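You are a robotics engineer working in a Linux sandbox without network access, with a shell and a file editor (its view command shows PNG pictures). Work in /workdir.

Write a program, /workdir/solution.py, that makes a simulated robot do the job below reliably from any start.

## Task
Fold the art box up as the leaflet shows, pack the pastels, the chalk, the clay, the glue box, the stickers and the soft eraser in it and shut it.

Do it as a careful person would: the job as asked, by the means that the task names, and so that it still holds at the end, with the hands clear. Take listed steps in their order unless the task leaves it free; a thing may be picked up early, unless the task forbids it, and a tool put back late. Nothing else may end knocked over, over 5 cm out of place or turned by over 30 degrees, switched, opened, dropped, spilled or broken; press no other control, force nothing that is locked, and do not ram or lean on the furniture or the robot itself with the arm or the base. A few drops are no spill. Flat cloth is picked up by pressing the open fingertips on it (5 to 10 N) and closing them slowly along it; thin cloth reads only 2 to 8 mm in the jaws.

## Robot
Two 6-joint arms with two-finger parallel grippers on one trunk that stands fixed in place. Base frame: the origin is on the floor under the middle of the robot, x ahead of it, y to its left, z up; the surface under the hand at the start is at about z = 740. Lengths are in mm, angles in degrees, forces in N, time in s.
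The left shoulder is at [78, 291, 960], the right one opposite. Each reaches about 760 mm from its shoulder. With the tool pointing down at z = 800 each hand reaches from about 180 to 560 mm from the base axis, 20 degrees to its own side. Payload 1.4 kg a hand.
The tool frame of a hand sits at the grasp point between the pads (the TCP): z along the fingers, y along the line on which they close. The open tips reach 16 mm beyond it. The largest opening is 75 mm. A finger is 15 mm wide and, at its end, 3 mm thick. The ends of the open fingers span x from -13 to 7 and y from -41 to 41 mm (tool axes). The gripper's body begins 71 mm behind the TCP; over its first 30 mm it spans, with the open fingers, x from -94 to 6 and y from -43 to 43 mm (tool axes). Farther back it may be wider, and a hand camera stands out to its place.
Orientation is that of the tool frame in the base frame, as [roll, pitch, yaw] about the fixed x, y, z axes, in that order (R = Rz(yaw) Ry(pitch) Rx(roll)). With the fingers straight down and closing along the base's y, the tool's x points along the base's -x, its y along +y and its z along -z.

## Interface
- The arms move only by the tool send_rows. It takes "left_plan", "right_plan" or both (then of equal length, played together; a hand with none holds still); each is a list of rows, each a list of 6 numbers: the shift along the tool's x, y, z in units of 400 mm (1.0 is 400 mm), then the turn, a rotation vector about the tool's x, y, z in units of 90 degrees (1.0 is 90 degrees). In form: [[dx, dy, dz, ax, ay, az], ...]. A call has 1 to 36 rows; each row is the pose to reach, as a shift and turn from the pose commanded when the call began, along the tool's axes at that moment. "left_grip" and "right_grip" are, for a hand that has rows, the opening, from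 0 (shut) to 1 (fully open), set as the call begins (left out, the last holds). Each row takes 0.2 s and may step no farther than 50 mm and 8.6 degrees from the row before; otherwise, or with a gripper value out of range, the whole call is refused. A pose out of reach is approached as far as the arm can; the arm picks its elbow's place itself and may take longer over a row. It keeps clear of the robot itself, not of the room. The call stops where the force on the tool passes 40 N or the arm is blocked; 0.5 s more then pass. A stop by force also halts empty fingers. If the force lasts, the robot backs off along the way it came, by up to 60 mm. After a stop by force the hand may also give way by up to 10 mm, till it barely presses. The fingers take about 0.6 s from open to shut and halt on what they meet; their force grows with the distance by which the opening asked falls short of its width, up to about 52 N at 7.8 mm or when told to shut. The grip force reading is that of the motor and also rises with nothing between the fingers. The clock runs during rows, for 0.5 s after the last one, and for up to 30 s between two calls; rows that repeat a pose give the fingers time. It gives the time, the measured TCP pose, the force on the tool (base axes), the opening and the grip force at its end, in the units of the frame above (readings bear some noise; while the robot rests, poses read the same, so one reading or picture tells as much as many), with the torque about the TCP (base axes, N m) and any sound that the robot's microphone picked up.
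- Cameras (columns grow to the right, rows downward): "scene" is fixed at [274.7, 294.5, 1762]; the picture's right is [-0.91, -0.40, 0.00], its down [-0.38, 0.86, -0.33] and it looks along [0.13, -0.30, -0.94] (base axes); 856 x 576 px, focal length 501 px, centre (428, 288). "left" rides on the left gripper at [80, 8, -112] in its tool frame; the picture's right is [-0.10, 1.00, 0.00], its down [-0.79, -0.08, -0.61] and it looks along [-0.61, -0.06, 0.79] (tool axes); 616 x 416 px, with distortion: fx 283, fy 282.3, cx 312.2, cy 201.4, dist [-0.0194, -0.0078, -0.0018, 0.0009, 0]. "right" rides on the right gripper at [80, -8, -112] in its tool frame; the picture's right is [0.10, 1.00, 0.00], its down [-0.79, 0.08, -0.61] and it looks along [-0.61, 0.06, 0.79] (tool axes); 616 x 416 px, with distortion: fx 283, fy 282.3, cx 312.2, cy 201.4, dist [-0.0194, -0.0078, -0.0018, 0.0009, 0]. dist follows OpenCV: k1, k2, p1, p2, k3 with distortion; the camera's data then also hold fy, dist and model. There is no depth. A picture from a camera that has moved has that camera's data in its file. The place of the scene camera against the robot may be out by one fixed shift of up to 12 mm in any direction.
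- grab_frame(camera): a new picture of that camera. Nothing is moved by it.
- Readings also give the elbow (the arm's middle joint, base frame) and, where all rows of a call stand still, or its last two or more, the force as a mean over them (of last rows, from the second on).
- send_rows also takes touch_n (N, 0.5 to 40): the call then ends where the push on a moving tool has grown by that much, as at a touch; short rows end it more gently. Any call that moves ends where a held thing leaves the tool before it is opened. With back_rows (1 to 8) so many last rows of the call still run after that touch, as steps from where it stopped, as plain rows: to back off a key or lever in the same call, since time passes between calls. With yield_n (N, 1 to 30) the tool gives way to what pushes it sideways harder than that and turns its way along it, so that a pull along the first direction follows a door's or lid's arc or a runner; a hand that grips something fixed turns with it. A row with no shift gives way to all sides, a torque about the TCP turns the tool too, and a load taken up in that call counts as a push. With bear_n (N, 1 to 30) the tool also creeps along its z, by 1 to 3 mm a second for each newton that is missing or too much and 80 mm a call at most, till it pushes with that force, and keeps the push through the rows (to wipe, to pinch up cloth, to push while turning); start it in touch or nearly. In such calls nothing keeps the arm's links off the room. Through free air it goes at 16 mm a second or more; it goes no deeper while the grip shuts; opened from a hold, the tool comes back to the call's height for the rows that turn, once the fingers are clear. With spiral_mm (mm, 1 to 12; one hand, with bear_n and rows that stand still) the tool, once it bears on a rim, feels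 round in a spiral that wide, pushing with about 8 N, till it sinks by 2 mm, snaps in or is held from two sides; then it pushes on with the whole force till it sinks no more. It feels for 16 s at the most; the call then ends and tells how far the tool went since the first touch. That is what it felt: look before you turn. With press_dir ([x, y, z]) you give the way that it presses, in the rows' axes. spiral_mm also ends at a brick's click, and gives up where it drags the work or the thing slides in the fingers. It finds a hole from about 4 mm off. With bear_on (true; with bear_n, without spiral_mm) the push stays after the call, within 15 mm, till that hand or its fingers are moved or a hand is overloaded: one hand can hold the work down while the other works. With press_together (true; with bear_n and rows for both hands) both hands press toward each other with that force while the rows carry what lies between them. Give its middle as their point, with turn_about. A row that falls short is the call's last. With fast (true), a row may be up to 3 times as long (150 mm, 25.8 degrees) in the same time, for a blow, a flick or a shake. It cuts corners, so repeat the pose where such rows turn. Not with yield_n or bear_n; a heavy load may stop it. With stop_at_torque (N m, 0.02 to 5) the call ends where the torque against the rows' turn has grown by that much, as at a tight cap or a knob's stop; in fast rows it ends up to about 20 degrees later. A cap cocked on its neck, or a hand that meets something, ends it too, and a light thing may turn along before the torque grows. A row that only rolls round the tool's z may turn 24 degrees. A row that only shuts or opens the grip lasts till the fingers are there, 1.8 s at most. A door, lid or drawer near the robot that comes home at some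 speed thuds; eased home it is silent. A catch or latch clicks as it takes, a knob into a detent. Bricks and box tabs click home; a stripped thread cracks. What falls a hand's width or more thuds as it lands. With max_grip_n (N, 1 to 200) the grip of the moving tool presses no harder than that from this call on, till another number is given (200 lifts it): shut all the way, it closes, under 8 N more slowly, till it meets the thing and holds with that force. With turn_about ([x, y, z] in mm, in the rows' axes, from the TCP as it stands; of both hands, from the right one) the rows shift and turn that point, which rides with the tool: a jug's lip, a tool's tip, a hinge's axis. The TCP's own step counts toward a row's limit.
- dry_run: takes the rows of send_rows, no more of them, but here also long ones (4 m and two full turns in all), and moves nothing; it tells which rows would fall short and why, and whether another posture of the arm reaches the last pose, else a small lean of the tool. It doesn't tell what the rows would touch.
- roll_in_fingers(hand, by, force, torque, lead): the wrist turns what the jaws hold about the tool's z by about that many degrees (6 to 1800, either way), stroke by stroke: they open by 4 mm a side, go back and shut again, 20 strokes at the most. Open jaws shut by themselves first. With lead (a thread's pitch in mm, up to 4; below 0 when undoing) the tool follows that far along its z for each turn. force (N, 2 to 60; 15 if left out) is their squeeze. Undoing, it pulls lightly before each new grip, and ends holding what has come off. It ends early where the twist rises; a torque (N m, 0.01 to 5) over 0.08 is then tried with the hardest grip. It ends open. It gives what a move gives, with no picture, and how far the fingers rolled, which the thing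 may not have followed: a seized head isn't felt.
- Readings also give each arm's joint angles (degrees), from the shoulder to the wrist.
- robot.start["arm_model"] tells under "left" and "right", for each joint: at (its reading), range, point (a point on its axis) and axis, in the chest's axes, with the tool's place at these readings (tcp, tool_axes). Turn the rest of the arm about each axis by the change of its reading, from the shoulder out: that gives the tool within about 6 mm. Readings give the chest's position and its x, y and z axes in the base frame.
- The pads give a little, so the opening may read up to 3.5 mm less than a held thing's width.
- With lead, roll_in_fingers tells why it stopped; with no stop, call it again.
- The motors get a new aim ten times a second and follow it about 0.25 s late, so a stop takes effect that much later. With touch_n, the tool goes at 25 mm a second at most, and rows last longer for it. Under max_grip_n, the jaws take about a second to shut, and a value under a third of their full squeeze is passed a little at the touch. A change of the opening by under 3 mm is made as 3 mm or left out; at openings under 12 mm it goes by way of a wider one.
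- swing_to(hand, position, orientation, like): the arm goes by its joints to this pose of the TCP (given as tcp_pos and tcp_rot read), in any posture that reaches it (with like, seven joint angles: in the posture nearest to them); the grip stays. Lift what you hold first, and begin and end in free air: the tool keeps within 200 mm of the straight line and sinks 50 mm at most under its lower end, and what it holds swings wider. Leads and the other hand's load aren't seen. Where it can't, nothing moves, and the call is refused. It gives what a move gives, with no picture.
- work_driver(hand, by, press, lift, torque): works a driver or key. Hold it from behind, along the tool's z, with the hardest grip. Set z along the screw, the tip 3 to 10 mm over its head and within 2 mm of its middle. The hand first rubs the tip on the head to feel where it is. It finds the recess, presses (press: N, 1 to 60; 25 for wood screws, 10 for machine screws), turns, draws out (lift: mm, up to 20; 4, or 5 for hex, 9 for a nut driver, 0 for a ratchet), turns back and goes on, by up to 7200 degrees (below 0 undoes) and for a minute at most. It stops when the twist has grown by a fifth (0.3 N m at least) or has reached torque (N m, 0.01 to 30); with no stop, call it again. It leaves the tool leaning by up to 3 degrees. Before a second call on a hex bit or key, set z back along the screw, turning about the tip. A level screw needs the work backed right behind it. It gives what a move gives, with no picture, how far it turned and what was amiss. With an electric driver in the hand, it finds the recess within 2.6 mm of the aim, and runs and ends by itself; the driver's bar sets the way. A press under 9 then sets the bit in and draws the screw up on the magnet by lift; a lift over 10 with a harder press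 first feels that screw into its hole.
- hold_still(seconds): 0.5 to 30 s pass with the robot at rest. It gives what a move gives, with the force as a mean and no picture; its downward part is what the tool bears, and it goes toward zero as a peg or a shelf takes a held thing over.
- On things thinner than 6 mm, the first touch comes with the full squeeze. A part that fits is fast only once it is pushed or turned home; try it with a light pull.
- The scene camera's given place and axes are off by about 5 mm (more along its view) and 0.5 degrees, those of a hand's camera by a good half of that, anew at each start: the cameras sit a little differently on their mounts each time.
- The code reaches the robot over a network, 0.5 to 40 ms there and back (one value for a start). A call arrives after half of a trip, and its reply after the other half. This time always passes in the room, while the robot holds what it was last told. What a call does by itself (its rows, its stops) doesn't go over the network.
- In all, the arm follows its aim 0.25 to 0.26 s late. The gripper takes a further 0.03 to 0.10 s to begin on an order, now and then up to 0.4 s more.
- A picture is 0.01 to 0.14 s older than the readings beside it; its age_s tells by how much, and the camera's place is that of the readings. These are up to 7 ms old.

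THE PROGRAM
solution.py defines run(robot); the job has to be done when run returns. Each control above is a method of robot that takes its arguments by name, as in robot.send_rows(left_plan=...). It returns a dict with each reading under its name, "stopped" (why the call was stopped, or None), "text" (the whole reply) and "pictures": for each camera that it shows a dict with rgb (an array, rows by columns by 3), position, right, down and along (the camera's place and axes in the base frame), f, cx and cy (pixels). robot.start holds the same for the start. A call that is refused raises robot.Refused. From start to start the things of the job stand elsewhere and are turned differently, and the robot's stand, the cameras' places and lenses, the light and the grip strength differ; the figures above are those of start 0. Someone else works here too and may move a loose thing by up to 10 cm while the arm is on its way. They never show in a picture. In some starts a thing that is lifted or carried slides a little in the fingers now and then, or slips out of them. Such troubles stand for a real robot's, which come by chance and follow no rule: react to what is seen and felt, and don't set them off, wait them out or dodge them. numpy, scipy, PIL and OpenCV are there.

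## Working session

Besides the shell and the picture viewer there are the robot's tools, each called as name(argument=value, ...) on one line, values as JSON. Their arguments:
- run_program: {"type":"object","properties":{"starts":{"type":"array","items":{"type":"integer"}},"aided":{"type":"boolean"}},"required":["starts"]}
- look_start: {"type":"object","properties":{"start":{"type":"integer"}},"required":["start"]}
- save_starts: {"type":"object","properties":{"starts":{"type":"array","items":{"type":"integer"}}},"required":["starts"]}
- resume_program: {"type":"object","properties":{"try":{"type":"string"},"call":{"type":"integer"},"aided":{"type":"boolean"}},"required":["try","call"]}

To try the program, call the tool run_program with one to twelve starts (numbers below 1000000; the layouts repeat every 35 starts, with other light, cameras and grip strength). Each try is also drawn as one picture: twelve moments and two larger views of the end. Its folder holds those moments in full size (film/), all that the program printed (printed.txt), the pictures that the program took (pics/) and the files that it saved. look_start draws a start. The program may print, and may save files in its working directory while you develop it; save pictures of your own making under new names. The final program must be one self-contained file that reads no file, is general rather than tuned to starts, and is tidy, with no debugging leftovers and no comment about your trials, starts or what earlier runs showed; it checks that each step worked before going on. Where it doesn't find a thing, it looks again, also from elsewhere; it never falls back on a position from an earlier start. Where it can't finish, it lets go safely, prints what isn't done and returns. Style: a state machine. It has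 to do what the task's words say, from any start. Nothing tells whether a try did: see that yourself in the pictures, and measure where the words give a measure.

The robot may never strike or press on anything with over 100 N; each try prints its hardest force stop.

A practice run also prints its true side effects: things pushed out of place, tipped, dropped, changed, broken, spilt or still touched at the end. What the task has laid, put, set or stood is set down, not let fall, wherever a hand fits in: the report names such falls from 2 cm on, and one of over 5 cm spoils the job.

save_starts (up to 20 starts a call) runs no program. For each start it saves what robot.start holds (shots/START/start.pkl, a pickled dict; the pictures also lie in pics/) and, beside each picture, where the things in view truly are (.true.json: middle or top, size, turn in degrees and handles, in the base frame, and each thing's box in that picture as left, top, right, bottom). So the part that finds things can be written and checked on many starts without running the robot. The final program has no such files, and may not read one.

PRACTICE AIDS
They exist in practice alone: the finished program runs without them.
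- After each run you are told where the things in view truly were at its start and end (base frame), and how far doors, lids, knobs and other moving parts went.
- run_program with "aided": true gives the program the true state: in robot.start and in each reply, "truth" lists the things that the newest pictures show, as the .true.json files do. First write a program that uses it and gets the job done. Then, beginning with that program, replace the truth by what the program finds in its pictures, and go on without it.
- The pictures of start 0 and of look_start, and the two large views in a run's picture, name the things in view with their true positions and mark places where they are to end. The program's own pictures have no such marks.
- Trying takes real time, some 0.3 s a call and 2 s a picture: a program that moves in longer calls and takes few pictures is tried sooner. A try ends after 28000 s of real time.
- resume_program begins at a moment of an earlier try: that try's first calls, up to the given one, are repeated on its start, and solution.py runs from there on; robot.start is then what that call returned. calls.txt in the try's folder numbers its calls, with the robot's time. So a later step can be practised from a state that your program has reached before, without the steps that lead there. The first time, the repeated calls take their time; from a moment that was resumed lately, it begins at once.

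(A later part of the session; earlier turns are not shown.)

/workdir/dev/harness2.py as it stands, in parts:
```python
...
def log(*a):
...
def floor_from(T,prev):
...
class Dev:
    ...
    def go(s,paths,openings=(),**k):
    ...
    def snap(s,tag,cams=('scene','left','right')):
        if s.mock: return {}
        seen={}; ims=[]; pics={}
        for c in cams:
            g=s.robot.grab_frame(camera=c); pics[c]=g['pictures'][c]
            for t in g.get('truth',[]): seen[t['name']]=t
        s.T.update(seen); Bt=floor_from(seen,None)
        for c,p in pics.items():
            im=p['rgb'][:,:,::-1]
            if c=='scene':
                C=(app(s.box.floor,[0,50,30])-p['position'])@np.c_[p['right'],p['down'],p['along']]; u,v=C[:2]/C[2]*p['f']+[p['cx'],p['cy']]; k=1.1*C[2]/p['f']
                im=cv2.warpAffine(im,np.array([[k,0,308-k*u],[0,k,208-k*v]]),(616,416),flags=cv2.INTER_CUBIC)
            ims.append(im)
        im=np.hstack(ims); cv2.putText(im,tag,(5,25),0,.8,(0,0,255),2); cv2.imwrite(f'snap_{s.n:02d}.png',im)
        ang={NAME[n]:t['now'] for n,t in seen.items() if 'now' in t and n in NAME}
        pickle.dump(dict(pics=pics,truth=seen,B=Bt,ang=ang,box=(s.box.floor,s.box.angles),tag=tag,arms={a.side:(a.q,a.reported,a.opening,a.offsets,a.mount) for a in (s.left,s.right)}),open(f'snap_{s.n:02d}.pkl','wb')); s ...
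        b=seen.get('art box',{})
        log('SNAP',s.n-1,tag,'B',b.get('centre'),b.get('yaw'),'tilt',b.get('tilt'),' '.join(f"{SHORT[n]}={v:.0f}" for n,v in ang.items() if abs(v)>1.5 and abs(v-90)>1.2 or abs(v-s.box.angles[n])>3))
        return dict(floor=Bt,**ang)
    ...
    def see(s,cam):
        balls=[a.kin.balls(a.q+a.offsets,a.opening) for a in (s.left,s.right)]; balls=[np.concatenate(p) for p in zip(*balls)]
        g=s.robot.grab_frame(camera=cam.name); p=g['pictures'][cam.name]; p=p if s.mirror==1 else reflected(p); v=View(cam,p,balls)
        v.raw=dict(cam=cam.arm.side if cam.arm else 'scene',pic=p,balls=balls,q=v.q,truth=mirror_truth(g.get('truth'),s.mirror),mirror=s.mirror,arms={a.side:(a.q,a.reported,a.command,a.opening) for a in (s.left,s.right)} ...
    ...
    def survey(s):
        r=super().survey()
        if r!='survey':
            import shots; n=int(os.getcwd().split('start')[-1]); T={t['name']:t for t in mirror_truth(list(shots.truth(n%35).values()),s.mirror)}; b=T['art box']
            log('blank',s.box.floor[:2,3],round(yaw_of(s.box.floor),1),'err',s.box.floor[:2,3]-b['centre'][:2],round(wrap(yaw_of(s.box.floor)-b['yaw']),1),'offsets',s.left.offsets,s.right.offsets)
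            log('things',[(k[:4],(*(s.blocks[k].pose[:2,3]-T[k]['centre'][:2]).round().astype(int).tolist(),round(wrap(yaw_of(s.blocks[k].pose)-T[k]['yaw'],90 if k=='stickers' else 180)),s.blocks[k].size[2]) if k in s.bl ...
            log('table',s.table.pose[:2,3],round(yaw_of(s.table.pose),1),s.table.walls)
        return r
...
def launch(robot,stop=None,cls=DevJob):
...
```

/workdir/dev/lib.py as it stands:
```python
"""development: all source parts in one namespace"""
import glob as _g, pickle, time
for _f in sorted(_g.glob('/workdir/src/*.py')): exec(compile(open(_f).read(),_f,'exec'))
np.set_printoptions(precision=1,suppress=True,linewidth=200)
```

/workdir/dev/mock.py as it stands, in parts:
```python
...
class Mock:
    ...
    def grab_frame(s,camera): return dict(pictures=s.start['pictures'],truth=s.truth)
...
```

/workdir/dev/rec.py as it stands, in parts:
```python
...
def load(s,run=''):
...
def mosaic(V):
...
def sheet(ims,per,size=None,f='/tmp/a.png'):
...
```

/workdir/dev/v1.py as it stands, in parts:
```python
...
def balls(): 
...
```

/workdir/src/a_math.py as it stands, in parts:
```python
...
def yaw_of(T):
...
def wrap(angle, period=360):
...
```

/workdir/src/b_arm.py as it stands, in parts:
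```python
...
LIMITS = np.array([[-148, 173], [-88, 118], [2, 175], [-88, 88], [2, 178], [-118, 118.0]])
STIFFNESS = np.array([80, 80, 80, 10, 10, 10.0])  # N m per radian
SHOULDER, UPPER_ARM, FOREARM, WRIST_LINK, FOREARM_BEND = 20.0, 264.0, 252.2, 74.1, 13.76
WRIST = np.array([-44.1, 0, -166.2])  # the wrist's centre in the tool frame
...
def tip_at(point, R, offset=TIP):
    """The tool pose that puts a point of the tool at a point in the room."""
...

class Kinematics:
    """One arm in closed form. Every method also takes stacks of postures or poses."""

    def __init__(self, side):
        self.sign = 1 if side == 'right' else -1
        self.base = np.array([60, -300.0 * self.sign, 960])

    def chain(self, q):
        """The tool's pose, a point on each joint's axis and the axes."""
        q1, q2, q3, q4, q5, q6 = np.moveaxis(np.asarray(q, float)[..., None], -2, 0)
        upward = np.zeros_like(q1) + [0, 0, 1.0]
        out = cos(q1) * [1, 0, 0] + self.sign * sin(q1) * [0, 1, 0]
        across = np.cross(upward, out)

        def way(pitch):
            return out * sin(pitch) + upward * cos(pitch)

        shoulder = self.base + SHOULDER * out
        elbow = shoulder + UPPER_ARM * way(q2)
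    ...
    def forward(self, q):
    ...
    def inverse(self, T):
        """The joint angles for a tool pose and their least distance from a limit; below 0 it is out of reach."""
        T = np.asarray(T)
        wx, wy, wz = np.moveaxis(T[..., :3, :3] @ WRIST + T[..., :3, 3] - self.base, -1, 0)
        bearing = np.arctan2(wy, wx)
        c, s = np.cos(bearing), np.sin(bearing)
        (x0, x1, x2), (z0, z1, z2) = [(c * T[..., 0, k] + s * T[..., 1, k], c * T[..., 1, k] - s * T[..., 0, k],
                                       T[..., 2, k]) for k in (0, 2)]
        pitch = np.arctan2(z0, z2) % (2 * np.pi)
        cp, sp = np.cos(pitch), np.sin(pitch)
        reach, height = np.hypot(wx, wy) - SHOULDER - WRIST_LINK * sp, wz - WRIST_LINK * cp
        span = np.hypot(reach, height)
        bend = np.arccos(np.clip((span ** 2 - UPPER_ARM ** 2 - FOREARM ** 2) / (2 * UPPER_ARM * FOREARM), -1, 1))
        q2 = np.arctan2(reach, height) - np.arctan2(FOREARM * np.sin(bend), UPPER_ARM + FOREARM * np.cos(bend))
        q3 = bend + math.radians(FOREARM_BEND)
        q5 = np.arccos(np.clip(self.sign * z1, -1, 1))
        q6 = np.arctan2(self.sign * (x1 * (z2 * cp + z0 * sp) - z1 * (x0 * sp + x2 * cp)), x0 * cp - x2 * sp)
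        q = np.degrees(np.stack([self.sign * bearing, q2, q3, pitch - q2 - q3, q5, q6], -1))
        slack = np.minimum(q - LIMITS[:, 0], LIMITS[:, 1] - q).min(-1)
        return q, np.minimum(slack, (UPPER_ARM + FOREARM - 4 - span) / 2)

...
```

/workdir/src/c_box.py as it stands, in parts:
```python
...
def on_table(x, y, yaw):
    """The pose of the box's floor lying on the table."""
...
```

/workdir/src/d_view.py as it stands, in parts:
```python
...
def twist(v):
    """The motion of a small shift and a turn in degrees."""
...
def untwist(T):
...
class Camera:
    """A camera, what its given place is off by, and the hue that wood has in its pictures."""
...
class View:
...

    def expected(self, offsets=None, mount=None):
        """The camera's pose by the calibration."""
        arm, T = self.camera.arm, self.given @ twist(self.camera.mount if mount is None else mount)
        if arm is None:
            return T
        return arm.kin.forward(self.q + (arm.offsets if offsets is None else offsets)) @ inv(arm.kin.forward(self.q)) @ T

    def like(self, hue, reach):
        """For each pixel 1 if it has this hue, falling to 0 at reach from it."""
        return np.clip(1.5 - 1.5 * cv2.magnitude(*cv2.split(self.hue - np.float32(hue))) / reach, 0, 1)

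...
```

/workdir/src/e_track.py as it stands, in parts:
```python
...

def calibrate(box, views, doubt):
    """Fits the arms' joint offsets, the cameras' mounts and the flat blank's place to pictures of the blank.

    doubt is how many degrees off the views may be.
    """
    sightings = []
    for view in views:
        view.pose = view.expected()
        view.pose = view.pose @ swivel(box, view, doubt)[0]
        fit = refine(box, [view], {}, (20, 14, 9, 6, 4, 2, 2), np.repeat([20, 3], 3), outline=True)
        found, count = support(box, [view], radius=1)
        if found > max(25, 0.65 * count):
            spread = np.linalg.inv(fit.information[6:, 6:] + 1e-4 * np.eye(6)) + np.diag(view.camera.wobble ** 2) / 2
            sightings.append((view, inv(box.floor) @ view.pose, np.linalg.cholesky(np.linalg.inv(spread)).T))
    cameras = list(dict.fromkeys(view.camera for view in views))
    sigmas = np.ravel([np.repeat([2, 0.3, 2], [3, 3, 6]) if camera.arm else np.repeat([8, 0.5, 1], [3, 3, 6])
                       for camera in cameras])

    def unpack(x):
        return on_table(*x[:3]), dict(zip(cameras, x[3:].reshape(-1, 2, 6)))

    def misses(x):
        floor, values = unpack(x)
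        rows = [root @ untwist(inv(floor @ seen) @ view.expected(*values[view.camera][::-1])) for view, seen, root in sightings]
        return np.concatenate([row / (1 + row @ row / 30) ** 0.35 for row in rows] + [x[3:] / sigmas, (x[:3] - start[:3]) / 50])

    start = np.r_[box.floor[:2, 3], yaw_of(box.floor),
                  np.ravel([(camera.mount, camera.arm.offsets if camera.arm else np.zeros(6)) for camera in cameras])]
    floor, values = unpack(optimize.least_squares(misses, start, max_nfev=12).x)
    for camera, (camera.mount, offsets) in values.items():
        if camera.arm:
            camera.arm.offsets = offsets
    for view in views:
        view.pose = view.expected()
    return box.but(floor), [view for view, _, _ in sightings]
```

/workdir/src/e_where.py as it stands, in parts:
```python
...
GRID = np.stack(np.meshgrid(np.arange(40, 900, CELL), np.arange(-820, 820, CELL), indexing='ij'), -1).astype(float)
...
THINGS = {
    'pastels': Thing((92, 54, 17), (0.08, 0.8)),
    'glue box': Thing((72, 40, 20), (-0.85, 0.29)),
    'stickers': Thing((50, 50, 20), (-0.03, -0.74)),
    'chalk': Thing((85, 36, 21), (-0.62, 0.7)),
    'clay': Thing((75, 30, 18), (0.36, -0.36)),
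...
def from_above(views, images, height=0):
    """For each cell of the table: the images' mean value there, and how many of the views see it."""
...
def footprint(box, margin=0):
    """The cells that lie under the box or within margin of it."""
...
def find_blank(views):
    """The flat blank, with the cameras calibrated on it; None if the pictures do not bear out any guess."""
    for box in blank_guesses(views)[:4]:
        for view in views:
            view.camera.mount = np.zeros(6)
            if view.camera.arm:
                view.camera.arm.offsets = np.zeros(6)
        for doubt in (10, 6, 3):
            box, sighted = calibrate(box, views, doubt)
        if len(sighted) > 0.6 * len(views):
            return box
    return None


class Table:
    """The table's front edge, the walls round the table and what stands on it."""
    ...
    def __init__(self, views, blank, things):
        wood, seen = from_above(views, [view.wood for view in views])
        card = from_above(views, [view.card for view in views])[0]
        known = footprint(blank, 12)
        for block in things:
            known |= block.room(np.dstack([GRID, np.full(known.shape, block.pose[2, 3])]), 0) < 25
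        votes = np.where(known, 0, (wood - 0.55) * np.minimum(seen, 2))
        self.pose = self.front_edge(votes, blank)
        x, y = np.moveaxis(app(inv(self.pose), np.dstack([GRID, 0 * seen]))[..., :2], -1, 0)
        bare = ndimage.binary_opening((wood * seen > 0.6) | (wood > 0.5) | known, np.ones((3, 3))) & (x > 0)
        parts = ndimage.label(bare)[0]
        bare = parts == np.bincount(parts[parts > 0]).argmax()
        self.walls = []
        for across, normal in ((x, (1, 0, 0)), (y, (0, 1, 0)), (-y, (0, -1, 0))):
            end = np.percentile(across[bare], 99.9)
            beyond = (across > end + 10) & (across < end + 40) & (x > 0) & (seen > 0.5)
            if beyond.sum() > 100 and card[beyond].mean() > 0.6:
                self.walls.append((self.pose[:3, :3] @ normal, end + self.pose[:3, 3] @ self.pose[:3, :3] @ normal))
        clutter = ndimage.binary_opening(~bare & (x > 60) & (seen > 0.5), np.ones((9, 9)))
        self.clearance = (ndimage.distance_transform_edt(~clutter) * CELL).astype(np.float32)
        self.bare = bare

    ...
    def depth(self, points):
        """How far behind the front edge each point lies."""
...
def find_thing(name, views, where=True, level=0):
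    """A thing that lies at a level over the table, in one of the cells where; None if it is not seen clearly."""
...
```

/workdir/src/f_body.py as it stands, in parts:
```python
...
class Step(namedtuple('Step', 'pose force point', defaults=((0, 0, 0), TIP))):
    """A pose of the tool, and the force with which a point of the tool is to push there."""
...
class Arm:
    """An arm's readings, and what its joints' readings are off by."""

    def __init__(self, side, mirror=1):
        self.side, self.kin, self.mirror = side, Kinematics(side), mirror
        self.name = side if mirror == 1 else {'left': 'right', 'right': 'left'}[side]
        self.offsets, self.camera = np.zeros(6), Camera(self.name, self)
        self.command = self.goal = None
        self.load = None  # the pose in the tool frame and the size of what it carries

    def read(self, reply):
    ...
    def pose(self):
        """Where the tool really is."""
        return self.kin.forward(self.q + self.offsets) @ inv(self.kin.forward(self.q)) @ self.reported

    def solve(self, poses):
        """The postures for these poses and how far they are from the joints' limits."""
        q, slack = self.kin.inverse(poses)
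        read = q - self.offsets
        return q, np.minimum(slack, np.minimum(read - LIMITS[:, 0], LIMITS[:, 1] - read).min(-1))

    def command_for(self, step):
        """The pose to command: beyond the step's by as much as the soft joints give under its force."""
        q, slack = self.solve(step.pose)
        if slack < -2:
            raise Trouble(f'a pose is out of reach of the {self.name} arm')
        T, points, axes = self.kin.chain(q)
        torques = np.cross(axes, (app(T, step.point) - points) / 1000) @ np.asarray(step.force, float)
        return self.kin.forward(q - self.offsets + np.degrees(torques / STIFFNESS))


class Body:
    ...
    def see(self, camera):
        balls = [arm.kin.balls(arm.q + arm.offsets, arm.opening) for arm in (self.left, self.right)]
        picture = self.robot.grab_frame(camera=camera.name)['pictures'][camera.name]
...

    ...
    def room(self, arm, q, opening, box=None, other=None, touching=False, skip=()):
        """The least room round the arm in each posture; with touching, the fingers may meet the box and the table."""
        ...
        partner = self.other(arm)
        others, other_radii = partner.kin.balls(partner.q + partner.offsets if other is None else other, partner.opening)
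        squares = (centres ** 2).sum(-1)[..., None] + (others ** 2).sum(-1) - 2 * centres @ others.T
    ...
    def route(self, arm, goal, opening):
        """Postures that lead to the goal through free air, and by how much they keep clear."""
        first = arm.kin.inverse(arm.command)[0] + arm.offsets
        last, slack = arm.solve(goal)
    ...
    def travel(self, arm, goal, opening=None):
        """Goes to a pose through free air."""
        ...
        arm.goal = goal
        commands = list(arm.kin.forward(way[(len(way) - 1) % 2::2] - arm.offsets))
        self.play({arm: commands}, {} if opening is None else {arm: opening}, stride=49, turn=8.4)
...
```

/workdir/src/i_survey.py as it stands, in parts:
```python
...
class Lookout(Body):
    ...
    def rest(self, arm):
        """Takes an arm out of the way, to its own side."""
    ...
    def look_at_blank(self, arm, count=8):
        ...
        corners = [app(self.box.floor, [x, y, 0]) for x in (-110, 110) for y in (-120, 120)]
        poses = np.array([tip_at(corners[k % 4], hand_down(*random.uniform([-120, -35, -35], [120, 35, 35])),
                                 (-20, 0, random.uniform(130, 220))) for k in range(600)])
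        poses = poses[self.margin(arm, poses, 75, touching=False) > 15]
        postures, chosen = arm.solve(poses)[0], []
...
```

```bash
cd /workdir; python3 - <<'E'
p='src/b_arm.py'; s=open(p).read()
s=s.replace('''class Kinematics:
    """One arm in closed form. Every method also takes stacks of postures or poses."""

    def __init__(self, side):
        self.sign = 1 if side == 'right' else -1
        self.base = np.array([60, -300.0 * self.sign, 960])

    def chain(self, q):
        """The tool's pose, a point on each joint's axis and the axes."""
        q1, q2, q3, q4, q5, q6 = np.moveaxis(np.asarray(q, float)[..., None], -2, 0)
''','''def sag(q):
    """By how much the arm's weight bends each joint beyond its reading."""
    _, q2, q3, q4, q5, _ = np.moveaxis(q, -1, 0)
    wrist = sin(q2 + q3 + q4) * (1.02 + 0.45 * sin(q5))
    elbow = wrist + 4.94 * sin(q2 + q3 - FOREARM_BEND)
    torques = 0 * q2, elbow + 8.41 * sin(q2), elbow, wrist, -0.45 * cos(q2 + q3 + q4) * cos(q5), 0 * q2
    return np.stack(torques, -1) * FLEX


class Kinematics:
    """One arm in closed form. Every method also takes stacks of postures or poses.

    Without errors it is the arm as its readings have it. The errors are six offsets of the joints, and how far the
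    tool then lies from its reading in the posture HOME.
    """

    def __init__(self, side, errors=None):
        self.side, self.sign, self.errors = side, 1 if side == 'right' else -1, errors
        self.base = np.array([60, -300.0 * self.sign, 960])
        if errors is not None:
            self.base = self.base + errors[6:] + (Kinematics(side).forward(HOME) - self.forward(HOME))[:3, 3]

    def bend(self, q):
        """What the joints' true angles have over their readings."""
        return 0 if self.errors is None else self.errors[:6] + sag(q) - sag(HOME)

    def chain(self, q):
        """The tool's pose, a point on each joint's axis and the axes."""
        q1, q2, q3, q4, q5, q6 = np.moveaxis((q + self.bend(q))[..., None], -2, 0)
''')
s=s.replace('''        slack = np.minimum(q - LIMITS[:, 0], LIMITS[:, 1] - q).min(-1)
''','''        q = q - self.bend(q)
        slack = np.minimum(q - LIMITS[:, 0], LIMITS[:, 1] - q).min(-1)
''')
s=s.replace('''SHOULDER, UPPER_ARM''','''FLEX = np.array([0.06, 0.06, 0.06, 0.6, 0.6, 0.6])  # degrees per N m that the readings do not show
HOME = np.array([10, 25, 90, 65, 90, 10.0])
SHOULDER, UPPER_ARM''',1)
open(p,'w').write(s)

p='src/d_view.py'; s=open(p).read()
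a=s.index('    def expected('); b=s.index('    def like(')
s=s[:a]+'''    def expected(self, mount=None, kin=None):
        """The camera's pose by the calibration."""
        arm, T = self.camera.arm, self.given @ twist(self.camera.mount if mount is None else mount)
        return T if arm is None else (kin or arm.kin).forward(self.q) @ inv(arm.plain.forward(self.q)) @ T

'''+s[b:]
open(p,'w').write(s)

p='src/e_track.py'; s=open(p).read()
a=s.index('    cameras = list(dict.fromkeys'); 
s=s[:a]+'''    cameras = list(dict.fromkeys(view.camera for view in views))
    sigmas = np.ravel([np.r_[HAND_MOUNT_DOUBT if camera.arm else SCENE_MOUNT_DOUBT, ARM_DOUBT] for camera in cameras])

    def unpack(x):
        return {camera: (row[:6], camera.arm and Kinematics(camera.arm.side, row[6:]))
                for camera, row in zip(cameras, x[5:].reshape(len(cameras), -1))}

    def misses(x):
        floor, values = on_table(*x[:3]) @ twist([0, 0, 0, *x[3:5], 0]), unpack(x)
        rows = [root @ untwist(inv(floor @ seen) @ view.expected(*values[view.camera])) for view, seen, root in sightings]
        return np.concatenate([row / (1 + row @ row / 30) ** 0.35 for row in rows]
                              + [x[5:] / sigmas, (x[:5] - start[:5]) / [50, 50, 50, 0.7, 0.7]])

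    start = np.r_[box.floor[:2, 3], yaw_of(box.floor), 0, 0,
                  np.ravel([np.r_[camera.mount, camera.arm.kin.errors if camera.arm else np.zeros(9)] for camera in cameras])]
    x = optimize.least_squares(misses, start, max_nfev=12).x
    for camera, (camera.mount, kin) in unpack(x).items():
        if camera.arm:
            camera.arm.kin = kin
    for view in views:
        view.pose = view.expected()
    return box.but(on_table(*x[:3])), [view for view, _, _ in sightings]
'''
s=s.replace('''def calibrate(box, views, doubt):
    """Fits the arms' joint offsets,''','''HAND_MOUNT_DOUBT, SCENE_MOUNT_DOUBT = np.repeat([2, 0.3], 3), np.repeat([8, 0.5], 3)
ARM_DOUBT = np.array([0.7, 0.6, 0.6, 3.5, 2.5, 3, 2, 3.5, 2])


def calibrate(box, views, doubt):
    """Fits the arms' errors,''')
open(p,'w').write(s)

p='src/e_where.py'; s=open(p).read()
s=s.replace("view.camera.arm.offsets = np.zeros(6)","view.camera.arm.kin = Kinematics(view.camera.arm.side, np.zeros(9))")
open(p,'w').write(s)

p='src/f_body.py'; s=open(p).read()
s=s.replace('''        self.side, self.kin, self.mirror = side, Kinematics(side), mirror
''','''        self.side, self.mirror = side, mirror
        self.plain, self.kin = Kinematics(side), Kinematics(side, np.zeros(9))
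''').replace("        self.offsets, self.camera = np.zeros(6), Camera(self.name, self)\n","        self.camera = Camera(self.name, self)\n")
s=s.replace("self.kin.forward(self.q + self.offsets) @ inv(self.kin.forward(self.q)) @ self.reported","self.kin.forward(self.q) @ inv(self.plain.forward(self.q)) @ self.reported")
a=s.index('    def solve(self, poses):'); b=s.index('    def command_for')
s=s[:a]+'''    def solve(self, poses):
        return self.kin.inverse(poses)

'''+s[b:]
s=s.replace("self.kin.forward(q - self.offsets + np.degrees(torques / STIFFNESS))","self.plain.forward(q + np.degrees(torques / STIFFNESS) + torques * FLEX)")
s=s.replace("arm.q + arm.offsets","arm.q").replace("partner.q + partner.offsets if","partner.q if")
s=s.replace("arm.kin.inverse(arm.command)[0] + arm.offsets","arm.plain.inverse(arm.command)[0]")
s=s.replace("arm.kin.forward(way[(len(way) - 1) % 2::2] - arm.offsets)","arm.plain.forward(way[(len(way) - 1) % 2::2])")
s=s.replace('''"""An arm's readings, and what its joints' readings are off by."""''','''"""An arm's readings, and its kinematics both as read (plain) and as calibrated (kin)."""''')
open(p,'w').write(s)
p='dev/harness2.py'; s=open(p).read()
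s=s.replace("a.q+a.offsets","a.q").replace("s.left.offsets,s.right.offsets","s.left.kin.errors,s.right.kin.errors").replace("(a.q,a.reported,a.opening,a.offsets,a.mount)","(a.q,a.reported,a.opening)")
open(p,'w').write(s)
E
grep -n offsets src/*.py dev/harness2.py; cd dev; cat > v6.py <<'E'
from rec import *
from harness2 import floor_from
import sys
for s in map(int,sys.argv[1:]):
    A,c=load(s); T={}
    for v in A: T.update({t['name']:t for t in v.raw['truth']})
    true=floor_from(T,None); t=time.time(); box=find_blank(A[:14])
    def err(): return (box.floor[:2,3]-true[:2,3],round(wrap(yaw_of(box.floor)-yaw_of(true)),1))
    print(s,'round',err(),c['left'].arm.kin.errors,c['right'].arm.kin.errors,c['scene'].mount,round(time.time()-t))
    tab=Table(A[:14],box,[]); print('   ',tab.pose[:2,3],yaw_of(tab.pose),tab.walls)
    if len(A)>14:
        box,good=calibrate(box,A,2); print('  ',len(good),len(A),err(),c['left'].arm.kin.errors,c['right'].arm.kin.errors,c['scene'].mount)
        B={n:find_thing(n,A,~footprint(box)) for n in THINGS}; print('  ',[(n[:4],b and (*(b.pose[:2,3]-T[n]['centre'][:2]).round().astype(int).tolist(),round(wrap(yaw_of(b.pose)-T[n]['yaw'],90 if n=='stickers' else 180)),b.size[2])) for n,b in B.items() if n in T],round(time.time()-t))
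        tab=Table(A,box,[b for b in B.values() if b]); print('   ',tab.pose[:2,3],yaw_of(tab.pose),tab.walls)
    P=np.dstack([GRID,np.full(GRID.shape[:2],750)]); m=mosaic(A).copy(); r=tab.room(P,0)[::-1,::-1]; m[r<=0]//=2; m[(r<=0),2]+=100; m[abs(tab.depth(P))[::-1,::-1]<2.5]=(0,255,0); cv2.imwrite(f'/tmp/tab_{s}.png',m)
E
python3 v6.py 1 14 25 & (python3 v6.py 0 8 2 > /tmp/o2); wait; cat /tmp/o2; python3 -c "
from rec import *
sheet([cv2.imread(f'/tmp/tab_{s}.png') for s in (0,1,2,8,14,25)],2,(738,387))"
```

```text
src/b_arm.py:34:    Without errors it is the arm as its readings have it. The errors are six offsets of the joints, and how far the
dev/harness2.py:93:            log('blank',s.box.floor[:2,3],round(yaw_of(s.box.floor),1),'err',s.box.floor[:2,3]-b['centre'][:2],round(wrap(yaw_of(s.box.floor)-b['yaw']),1),'offsets',s.left.kin.errors,s.right.kin.errors)
1 round (array([-2.2,  5.3]), 0.2) [ 0.4  0.  -0.1 -3.3  1.2 -0.9  0.1  0.9 -0. ] [-0.2 -0.   0.1  4.8 -0.3 -0.8 -0.1 -0.2  0.4] [ 1.  -0.6  9.9 -0.4  0.2 -0.4] 22
    [253.8 -87.9] 0.0 [(array([ 0., -1.,  0.]), np.float64(472.0))]
   30 30 (array([-2.4,  4.9]), 0.2) [ 0.4  0.4  0.3 -3.7  1.4 -0.9 -0.2  1.5  1.4] [-0.1  0.2  0.5  4.9 -0.5 -0.9 -0.3 -0.5 -0.1] [-3.5 -5.3 10.  -0.6  0.4 -0.5]
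   [('past', (-3, 7, 0, 17)), ('glue', (-1, 4, 0, 20)), ('stic', (-1, 5, 0, 20)), ('chal', (-2, 6, 1, 21)), ('clay', (-3, 5, -1, 18)), ('soft', (-3, 8, -2, 16))] 32
    [255.6 -89.9] 0.5 [(array([ 0., -1.,  0.]), np.float64(475.16168858374704))]
14 round (array([-2.5,  3.3]), 0.1) [-0.2 -0.1 -0.1 -4.4  0.9  2.9 -0.2 -1.7 -0.4] [ 0.5 -0.1  0.1  2.7  1.2  0.2 -0.2  1.4 -0.3] [-6.   3.4  9.7 -0.8  0.1 -0.2] 20
    [253.5  -4.9] 0.0 [(array([ 0., -1.,  0.]), np.float64(472.0))]
   30 30 (array([-3.7,  3.1]), 0.2) [-0.2  0.4  0.4 -4.9  0.8  3.  -0.9 -1.1 -1.3] [0.7 0.5 0.3 2.7 1.4 0.3 0.1 0.5 0.6] [-11.6   0.8  10.8  -0.9   0.3  -0.5]
   [('past', (-4, 3, 1, 17)), ('glue', (-2, 3, -1, 20)), ('stic', (-3, 5, 1, 20)), ('chal', (-8, 3, 2, 21)), ('clay', (-8, 2, 2, 18)), ('soft', (-3, 4, -1, 16))] 31
    [250.3  -5.1] 0.0 [(array([ 0., -1.,  0.]), np.float64(478.2400000000198))]
25 round (array([-4.7, -0.4]), 0.1) [ 0.1  0.3 -0.  -0.3  0.5 -2.4 -0.1 -0.3  0.8] [ 0.2 -0.1 -0.1 -0.9  0.3  2.7 -0.3  0.1 -1.5] [-4.   2.3 17.4 -0.4  0.2 -0.3] 18
    [ 249.4 -111.9] 0.0 [(array([ 0., -1.,  0.]), np.float64(524.0))]
   29 30 (array([-4.4, -1.1]), 0.0) [ 0.1  0.5  0.3 -0.6  0.6 -2.5 -0.4  0.2  0.8] [ 0.2 -0.   0.3 -0.8  0.4  2.8 -0.3 -0.5 -0.7] [-7.3 -2.7 18.2 -0.7  0.4 -0.3]
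   [('past', (-4, 0, -1, 17)), ('glue', (-3, -2, 0, 20)), ('stic', (-4, -2, -1, 20)), ('chal', (-6, -2, -6, 21)), ('clay', (-4, 0, 3, 18)), ('soft', (-5, 0, 0, 16))] 27
    [ 249.8 -112.6] 0.0 [(array([ 0., -1.,  0.]), np.float64(528.0))]
0 round (array([-2.5,  4.7]), 0.2) [ 0.2  0.1 -0.1 -2.9  2.1 -1.2 -0.2 -0.  -0.7] [-0.1 -0.   0.   1.6  0.5  5.4 -0.3  1.2  0.2] [-4.7 -2.8 18.9 -0.3 -0.1 -0.3] 21
    [303.7 -44.7] 0.5 [(array([ 0., -1.,  0.]), np.float64(476.21041810281315))]
   30 30 (array([-3. ,  3.6]), 0.2) [ 0.2  0.1 -0.1 -2.7  2.1 -1.1 -0.2 -0.3  1.1] [ 0.2  0.1  0.6  1.3  0.6  5.6 -0.5  1.7  0. ] [-7.2 -5.2 19.  -0.4  0.1 -0.3]
   [('past', (-3, 5, -1, 17)), ('glue', (1, 0, 2, 20)), ('stic', (-1, 3, 0, 20)), ('chal', (-3, 4, -1, 21)), ('clay', (-3, 4, 3, 18)), ('soft', (-3, 6, 3, 16))] 32
    [303.2 -45.7] 0.5 [(array([ 0., -1.,  0.]), np.float64(477.0877490756776))]
8 round (array([-2.3, -4.5]), -0.1) [-0.3 -0.1 -0.  -0.4 -0.1 -1.3 -0.4 -3.7  0.2] [-0.8  0.  -0.1 -4.9 -3.8 -0.8  0.7  3.9 -0.5] [-2.8  3.  -2.4 -0.6 -0.2 -0. ] 22
    [202.3  85.9] 0.0 [(array([1., 0., 0.]), np.float64(880.0)), (array([0., 1., 0.]), np.float64(572.0))]
   30 30 (array([-1.9, -3. ]), 0.1) [-0.1  0.3  0.1 -0.7  0.2 -0.9 -0.5 -3.2 -0.5] [-1.2  0.1 -0.3 -4.8 -3.9 -1.4  0.5  3.5  0.6] [ 0.1  2.  -1.  -0.6 -0.4  0.1]
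   [('past', (-2, -1, 1, 17)), ('glue', (-7, -8, 12, 20)), ('stic', (0, -4, -29, 20)), ('chal', (-1, -2, 0, 21)), ('clay', (-2, -2, -2, 18)), ('soft', (-4, -4, 3, 16))] 34
    [204.7  85.6] 0.5 [(array([1., 0., 0.]), np.float64(878.4715301010145)), (array([-0.,  1.,  0.]), np.float64(569.7937238144693))]
2 round (array([-2. ,  1.3]), 0.1) [ 0.2  0.2 -0.1 -1.4  1.7  0.5 -0.3 -0.4 -2.3] [-0.2 -0.1 -0.   0.1 -0.7  0.   0.1  1.8 -0.8] [ 4.4 -3.6 11.5 -0.2  0.4 -0.1] 17
    [254.1 -86.6] 0.0 [(array([ 0., -1.,  0.]), np.float64(524.0))]
```

View /tmp/a.png

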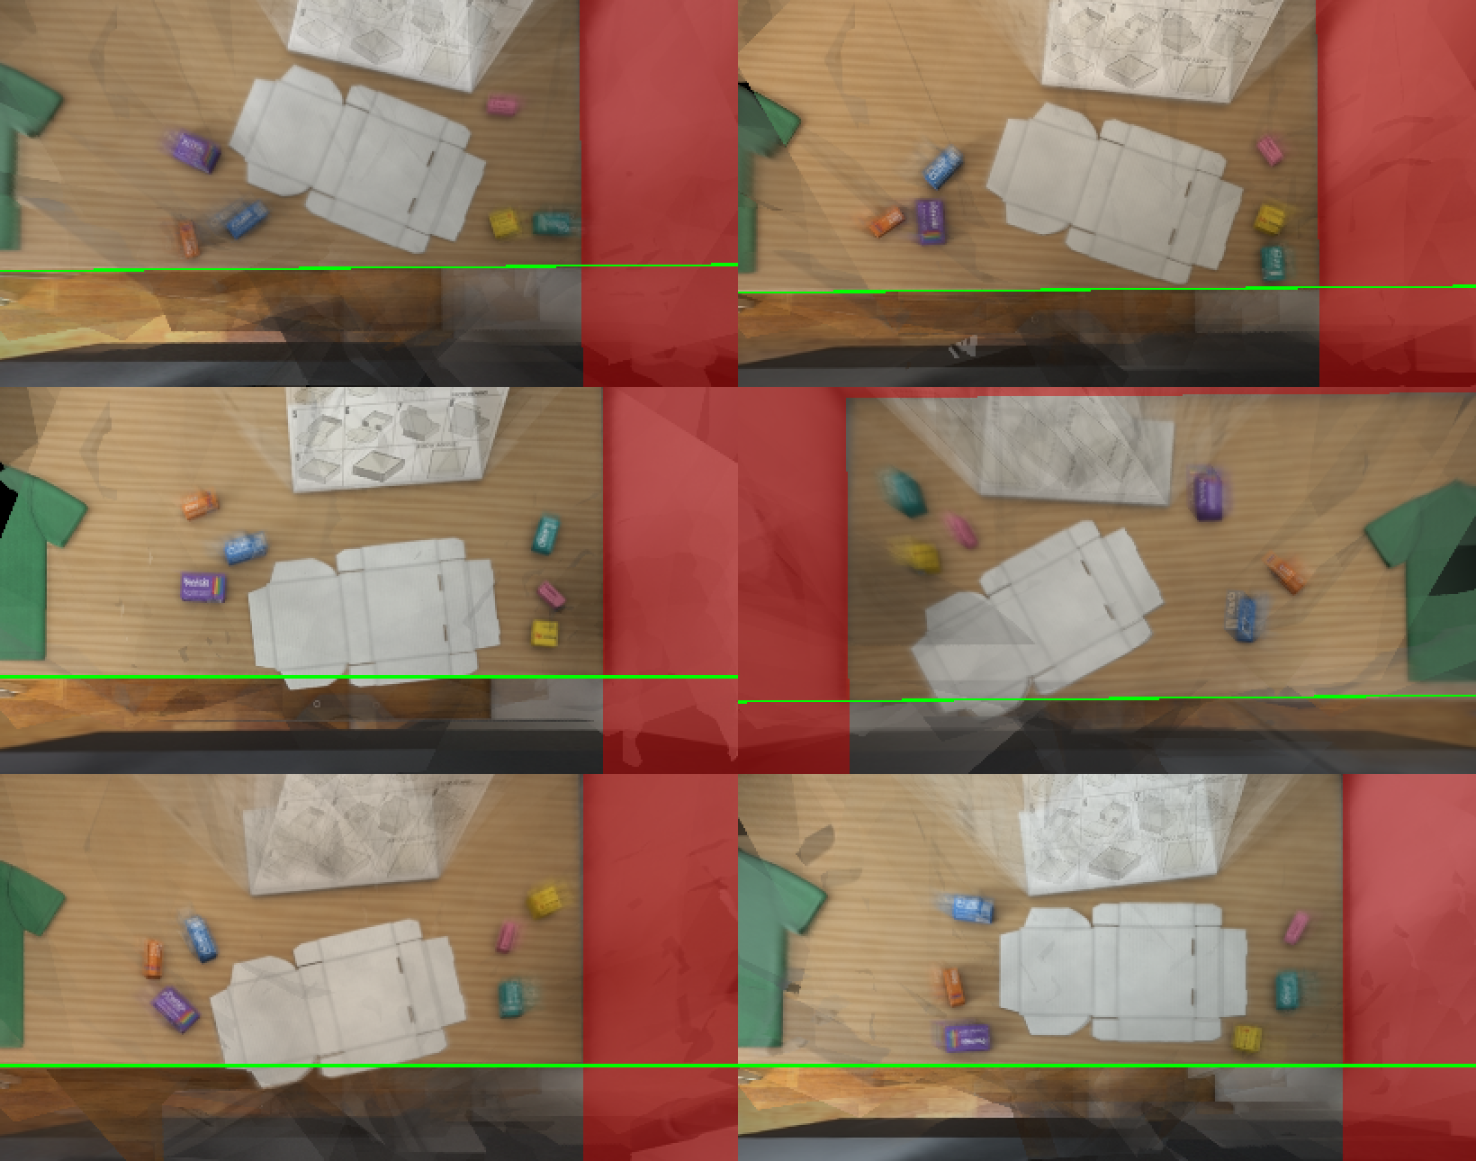

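```bash
cd /workdir/dev; cat > v10.py <<'E'
from rec import *
import sys
rng=np.random.default_rng(0)
for s in map(int,sys.argv[1:]):
    A,c=load(s); b0=find_blank(A[:14]); K=[(b0,{k:c[k].arm.kin for k in ('left','right')})]
    for W in (A[:14]+A[14::2],A): 
        b,_=calibrate(K[-1][0],W,2); K.append((b,{k:c[k].arm.kin for k in ('left','right')}))
    for k in ('left','right'):
        P=np.array([tip_at([*rng.uniform([300,-200],[560,200]),770],Rz(rng.uniform(-110,110))@Ry(rng.uniform(-40,30))@Rx(rng.uniform(-40,40))@FRONT_GRIP) for _ in range(300)])
        q,sl=K[-1][1][k].inverse(P); q=q[sl>0]; ref=app(inv(K[-1][0].floor),K[-1][1][k].forward(q)[:,:3,3])
        print(s,k,[np.sqrt(((app(inv(b.floor),kk[k].forward(q)[:,:3,3])-ref)**2).mean(0)) for b,kk in K[:2]])
E
python3 v10.py 1 14 & python3 v10.py 0 8 > /tmp/o2; wait; cat /tmp/o2; ls ../runs/039_start2/pics | tail -4; cat ../runs/039_start2/pics/$(ls ../runs/039_start2/pics | grep json | grep -v true | tail -1); ls ../runs/039_start2/film
```

```text
1 left [array([1.3, 1.7, 1.2]), array([0.3, 0.5, 0.1])]
1 right [array([0.7, 1.6, 1.5]), array([0.4, 0.2, 0.5])]
14 left [array([0.7, 2.5, 1.7]), array([0.7, 0.6, 0.9])]
14 right [array([0.5, 2.1, 1. ]), array([0.5, 0.3, 0.8])]
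0 left [array([0.4, 1.1, 1.6]), array([0.3, 0.8, 1.1])]
0 right [array([1.2, 0.9, 0.6]), array([0.5, 0.7, 0.4])]
8 left [array([2.1, 0.7, 1.3]), array([0.6, 0.4, 0.2])]
8 right [array([1.2, 1.9, 0.9]), array([1. , 0.6, 0.1])]
044_right.json
044_right.png
047_right.json
047_right.png
{"position": [205.4, -278.0, 1141.4], "right": [-0.2169, 0.9232, 0.3173], "down": [0.7369, -0.0583, 0.6735], "along": [0.6403, 0.38, -0.6676], "f": 283.0, "cx": 312.2, "cy": 201.4, "fy": 282.3, "dist": [-0.0194, -0.0078, -0.0018, 0.0009, 0], "model": "radial", "age_s": 0.025}00_0s.png
01_6s.png
02_6s.png
03_13s.png
04_14s.png
05_19s.png
06_47s.png
07_52s.png
08_57s.png
09_62s.png
10_68s.png
11_68s.png
```

```bash
cd /workdir; git init -q 2>/dev/null; printf "runs\nshots\npics\nstart0\n__pycache__\n" > .gitignore; git add -A >/dev/null 2>&1; git -c user.name=a -c user.email=a@b commit -qm "calibration with sag and base shift" ; cat > solution.py <<'E'
import sys; sys.path.insert(0,'/workdir/dev')
from harness2 import *
def run(robot):
    r=robot.start; log({k:v for k,v in r.items() if k.startswith('right')})
    k=Kinematics('right'); q=np.array(r['right_joint angles'])[JOINTS]; c,rad=k.balls(q,75); i=np.argsort(c[:,1]-rad)[:4]; log(i,c[i],rad[i],k.chain(q)[1])
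    for n in ('scene','left'): cv2.imwrite(n+'.png',robot.grab_frame(camera=n)['pictures'][n]['rgb'][:,:,::-1])
E
```

```text
bash: git: command not found
```

resume_program(try="039_start2", call=42)

```text
start 2: the program ran to its end; ended at 68 s after 2 calls; force stops 1, the hardest at 40 N; side effects: none; picture: runs/040_start2/film.png
truly, at the start (base frame, mm): art box middle [399.0, -88.0, 741.0], turned 6.0 degrees; pastels middle [450.0, 363.0, 748.0], turned -93.0 degrees; art box inside top [399.0, -86.0, 743.0], turned 6.0 degrees; chalk middle [532.0, 271.0, 750.0], turned -74.0 degrees; clay middle [630.0, 369.0, 749.0], turned -69.0 degrees; glue box middle [565.0, -395.0, 750.0], turned -17.0 degrees; stickers middle [347.0, -390.0, 750.0], turned 85.0 degrees; soft eraser middle [431.0, -406.0, 748.0], turned -134.0 degrees; art box left side middle [272.0, -102.0, 741.0], turned to 0.0 degrees (shut 90.0, open 0.0); art box left front ear middle [284.0, -214.0, 741.0], turned to -0.0 degrees (shut 90.0, open 0.0); art box front wall middle [411.0, -200.0, 741.0], turned to -0.0 degrees (shut 90.0, open 0.0); art box wall top middle [415.0, -230.0, 741.0], turned to -0.0 degrees (shut 90.0, open 0.0); art box left back ear middle [259.0, 10.0, 741.0], turned to 0.0 degrees (shut 90.0, open 0.0); art box inner wall middle [418.0, -259.0, 741.0], turned to -0.0 degrees (shut 90.0, open 0.0); art box back wall middle [387.0, 25.0, 741.0], turned to -0.0 degrees (shut 90.0, open 0.0); art box lid flap middle [363.0, 235.0, 741.0], turned to 0.0 degrees (shut 90.0, open 0.0)
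truly, at the end (base frame, mm): art box middle [399.0, -88.0, 741.0], turned 6.0 degrees; pastels middle [450.0, 363.0, 748.0], turned -93.0 degrees; art box inside top [399.0, -86.0, 743.0], turned 6.0 degrees; chalk middle [532.0, 271.0, 750.0], turned -74.0 degrees; clay middle [630.0, 369.0, 749.0], turned -69.0 degrees; glue box middle [565.0, -395.0, 750.0], turned -17.0 degrees; stickers middle [347.0, -390.0, 750.0], turned 85.0 degrees; soft eraser middle [431.0, -406.0, 748.0], turned -134.0 degrees; art box lid flap middle [363.0, 235.0, 741.0], turned to 0.0 degrees (shut 90.0, open 0.0); art box left front ear middle [284.0, -214.0, 741.0], turned to -0.0 degrees (shut 90.0, open 0.0); art box lid middle [375.0, 132.0, 741.0], turned to 0.0 degrees (shut 90.0, open 0.0); art box left lid wing middle [257.0, 122.0, 741.0], turned to 0.0 degrees (shut 90.0, open 0.0); art box inner wall middle [418.0, -259.0, 741.0], turned to -0.0 degrees (shut 90.0, open 0.0); art box right lid wing middle [491.0, 148.0, 741.0], turned to 0.0 degrees (shut 90.0, open 0.0); art box wall top middle [415.0, -230.0, 741.0], turned to -0.0 degrees (shut 90.0, open 0.0); art box front wall middle [411.0, -200.0, 741.0], turned to -0.0 degrees (shut 90.0, open 0.0)
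truly, parts that move: art box left side turns from 90 (shut) to 0 (open) degrees: 0 at the start, 0 to 0 on the way, 0 at the end; art box left front ear turns from 90 (shut) to 0 (open) degrees: -0 at the start, -0 to -0 on the way, -0 at the end; art box front wall turns from 90 (shut) to 0 (open) degrees: -0 at the start, -0 to -0 on the way, -0 at the end; art box wall top turns from 90 (shut) to 0 (open) degrees: -0 at the start, -0 to -0 on the way, -0 at the end; art box left back ear turns from 90 (shut) to 0 (open) degrees: 0 at the start, 0 to 0 on the way, 0 at the end; art box inner wall turns from 90 (shut) to 0 (open) degrees: -0 at the start, -0 to -0 on the way, -0 at the end; art box back wall turns from 90 (shut) to 0 (open) degrees: -0 at the start, -0 to -0 on the way, -0 at the end; art box lid flap turns from 90 (shut) to 0 (open) degrees: 0 at the start, 0 to 0 on the way, 0 at the end
```

```bash
cd /workdir; d=$(ls -d runs/* | tail -1); cat $d/log.txt; cp $d/scene.png /tmp/a.png
```

```text
{'right_tcp_pos': [231.0, -408.1, 941.1], 'right_tcp_rot': [-178.9, 39.3, -133.3], 'right_wrist_force': [-0.8, 0.9, 0.0], 'right_wrist_torque': [0.01, -0.02, -0.01], 'right_grip_width': 75.1, 'right_grasp_force': 0.1, 'right_joint angles': [-52.8, -13.6, 0.0, 127.7, 72.1, 51.1, -101.3], 'right_elbow': [35.2, -266.9, 1217.1], "right joints allow a turn about the tool's z of": [240.0, -10.0]}
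[49 50 40 43] [[ 212.8 -501.3 1091.7]
 [ 211.6 -499.7 1166.5]
 [ 144.  -509.   977.3]
 [ 184.6 -464.1 1171.3]] [38. 34. 19. 42.] [[  60.  -300.   960. ]
 [  72.1 -315.9  960. ]
 [  34.6 -266.5 1216.6]
 [ 184.6 -464.1 1171.3]
 [ 179.7 -457.7 1097.7]
 [ 179.7 -457.7 1097.7]]
```

View /tmp/a.png

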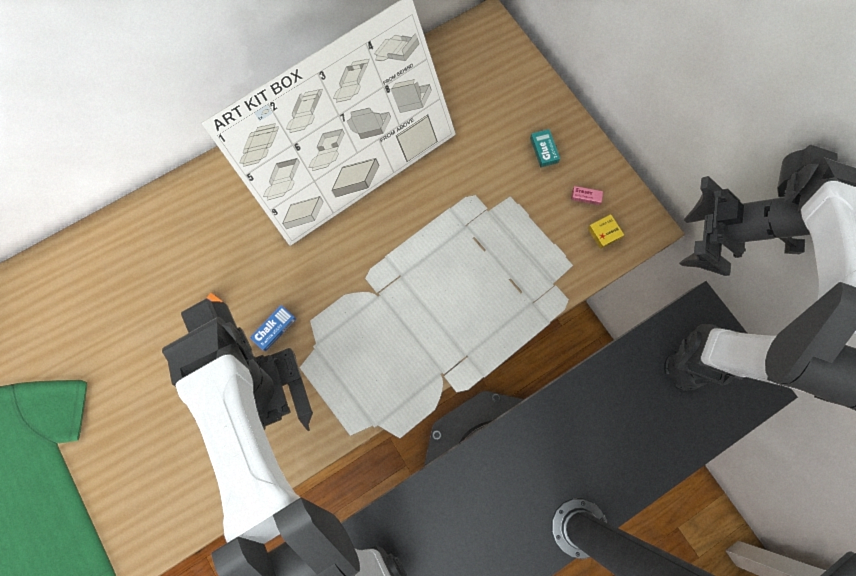

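```bash
cd /workdir/dev; cat > v11.py <<'E'
from rec import *
import sys,lib
src=open('/workdir/src/e_where.py').read().replace("            if beyond.sum() > 100 and","            print(normal,round(end),beyond.sum(),card[beyond].mean() if beyond.any() else None)\n            if beyond.sum() > 100 and"); exec(src)
for s in map(int,sys.argv[1:]):
    A,c=load(s); box=find_blank(A[:14]); print(s); Table(A[:14],box,[])
E
python3 v11.py 2 & python3 v11.py 25 > /tmp/o2; wait; cat /tmp/o2
```

```text
2
(1, 0, 0) 642 0 None
(0, 1, 0) 903 0 None
(0, -1, 0) 437 1127 0.9359328
25
(1, 0, 0) 647 0 None
(0, 1, 0) 924 0 None
(0, -1, 0) 412 1134 0.9332689
```

```bash
cd /workdir; mkdir -p bak; cat > dev/save.sh <<'E'
#!/bin/sh
cd /workdir; tar czf bak/$(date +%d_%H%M).tgz src dev/*.py
E
chmod +x dev/save.sh; rm -f .gitignore; python3 - <<'E'
p='src/i_survey.py'; s=open(p).read()
s=s.replace("count=8","count=5").replace("[-120, -35, -35], [120, 35, 35]","[-100, -30, -30], [100, 30, 30]").replace("touching=False) > 15]","touching=False) > 20]")
open(p,'w').write(s)
p='src/e_where.py'; s=open(p).read()
s=s.replace("if beyond.sum() > 100 and card[beyond].mean() > 0.6:","if beyond.sum() > 100:").replace("        card = from_above(views, [view.card for view in views])[0]\n","")
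open(p,'w').write(s)
E
cat > solution.py <<'E'
import sys; sys.path.insert(0,'/workdir/dev')
from harness2 import *
class J(DevJob):
    def look_at_blank(s,arm): log('walls',s.blocks['table'].walls); return super().look_at_blank(arm)
    def hook_side(s):
        for a,ys in ((s.right,(-200,0)),(s.left,(-50,150))):
            for x,y in itertools.product((330,520),ys):
                T=tip_at([x,y,742.8],FRONT_GRIP); on=s.box.room(np.array([[x,y,741.4]]),0)[0]<0
                s.travel(a,up(T,40),0); s.go({a:up(T,6)},wait=1); z=[]
                for f in (3,6): s.go({a:Step(T,(0,0,-f))},stride=4,wait=2); z.append(round(app(a.pose,TIP)[2]-(742.8 if on else 740),1))
                log(a.side,x,y,on,z); s.go({a:up(T,40)})
            s.rest(a)
def run(robot): launch(robot,None,J)
E
```

```text
(no output)
```

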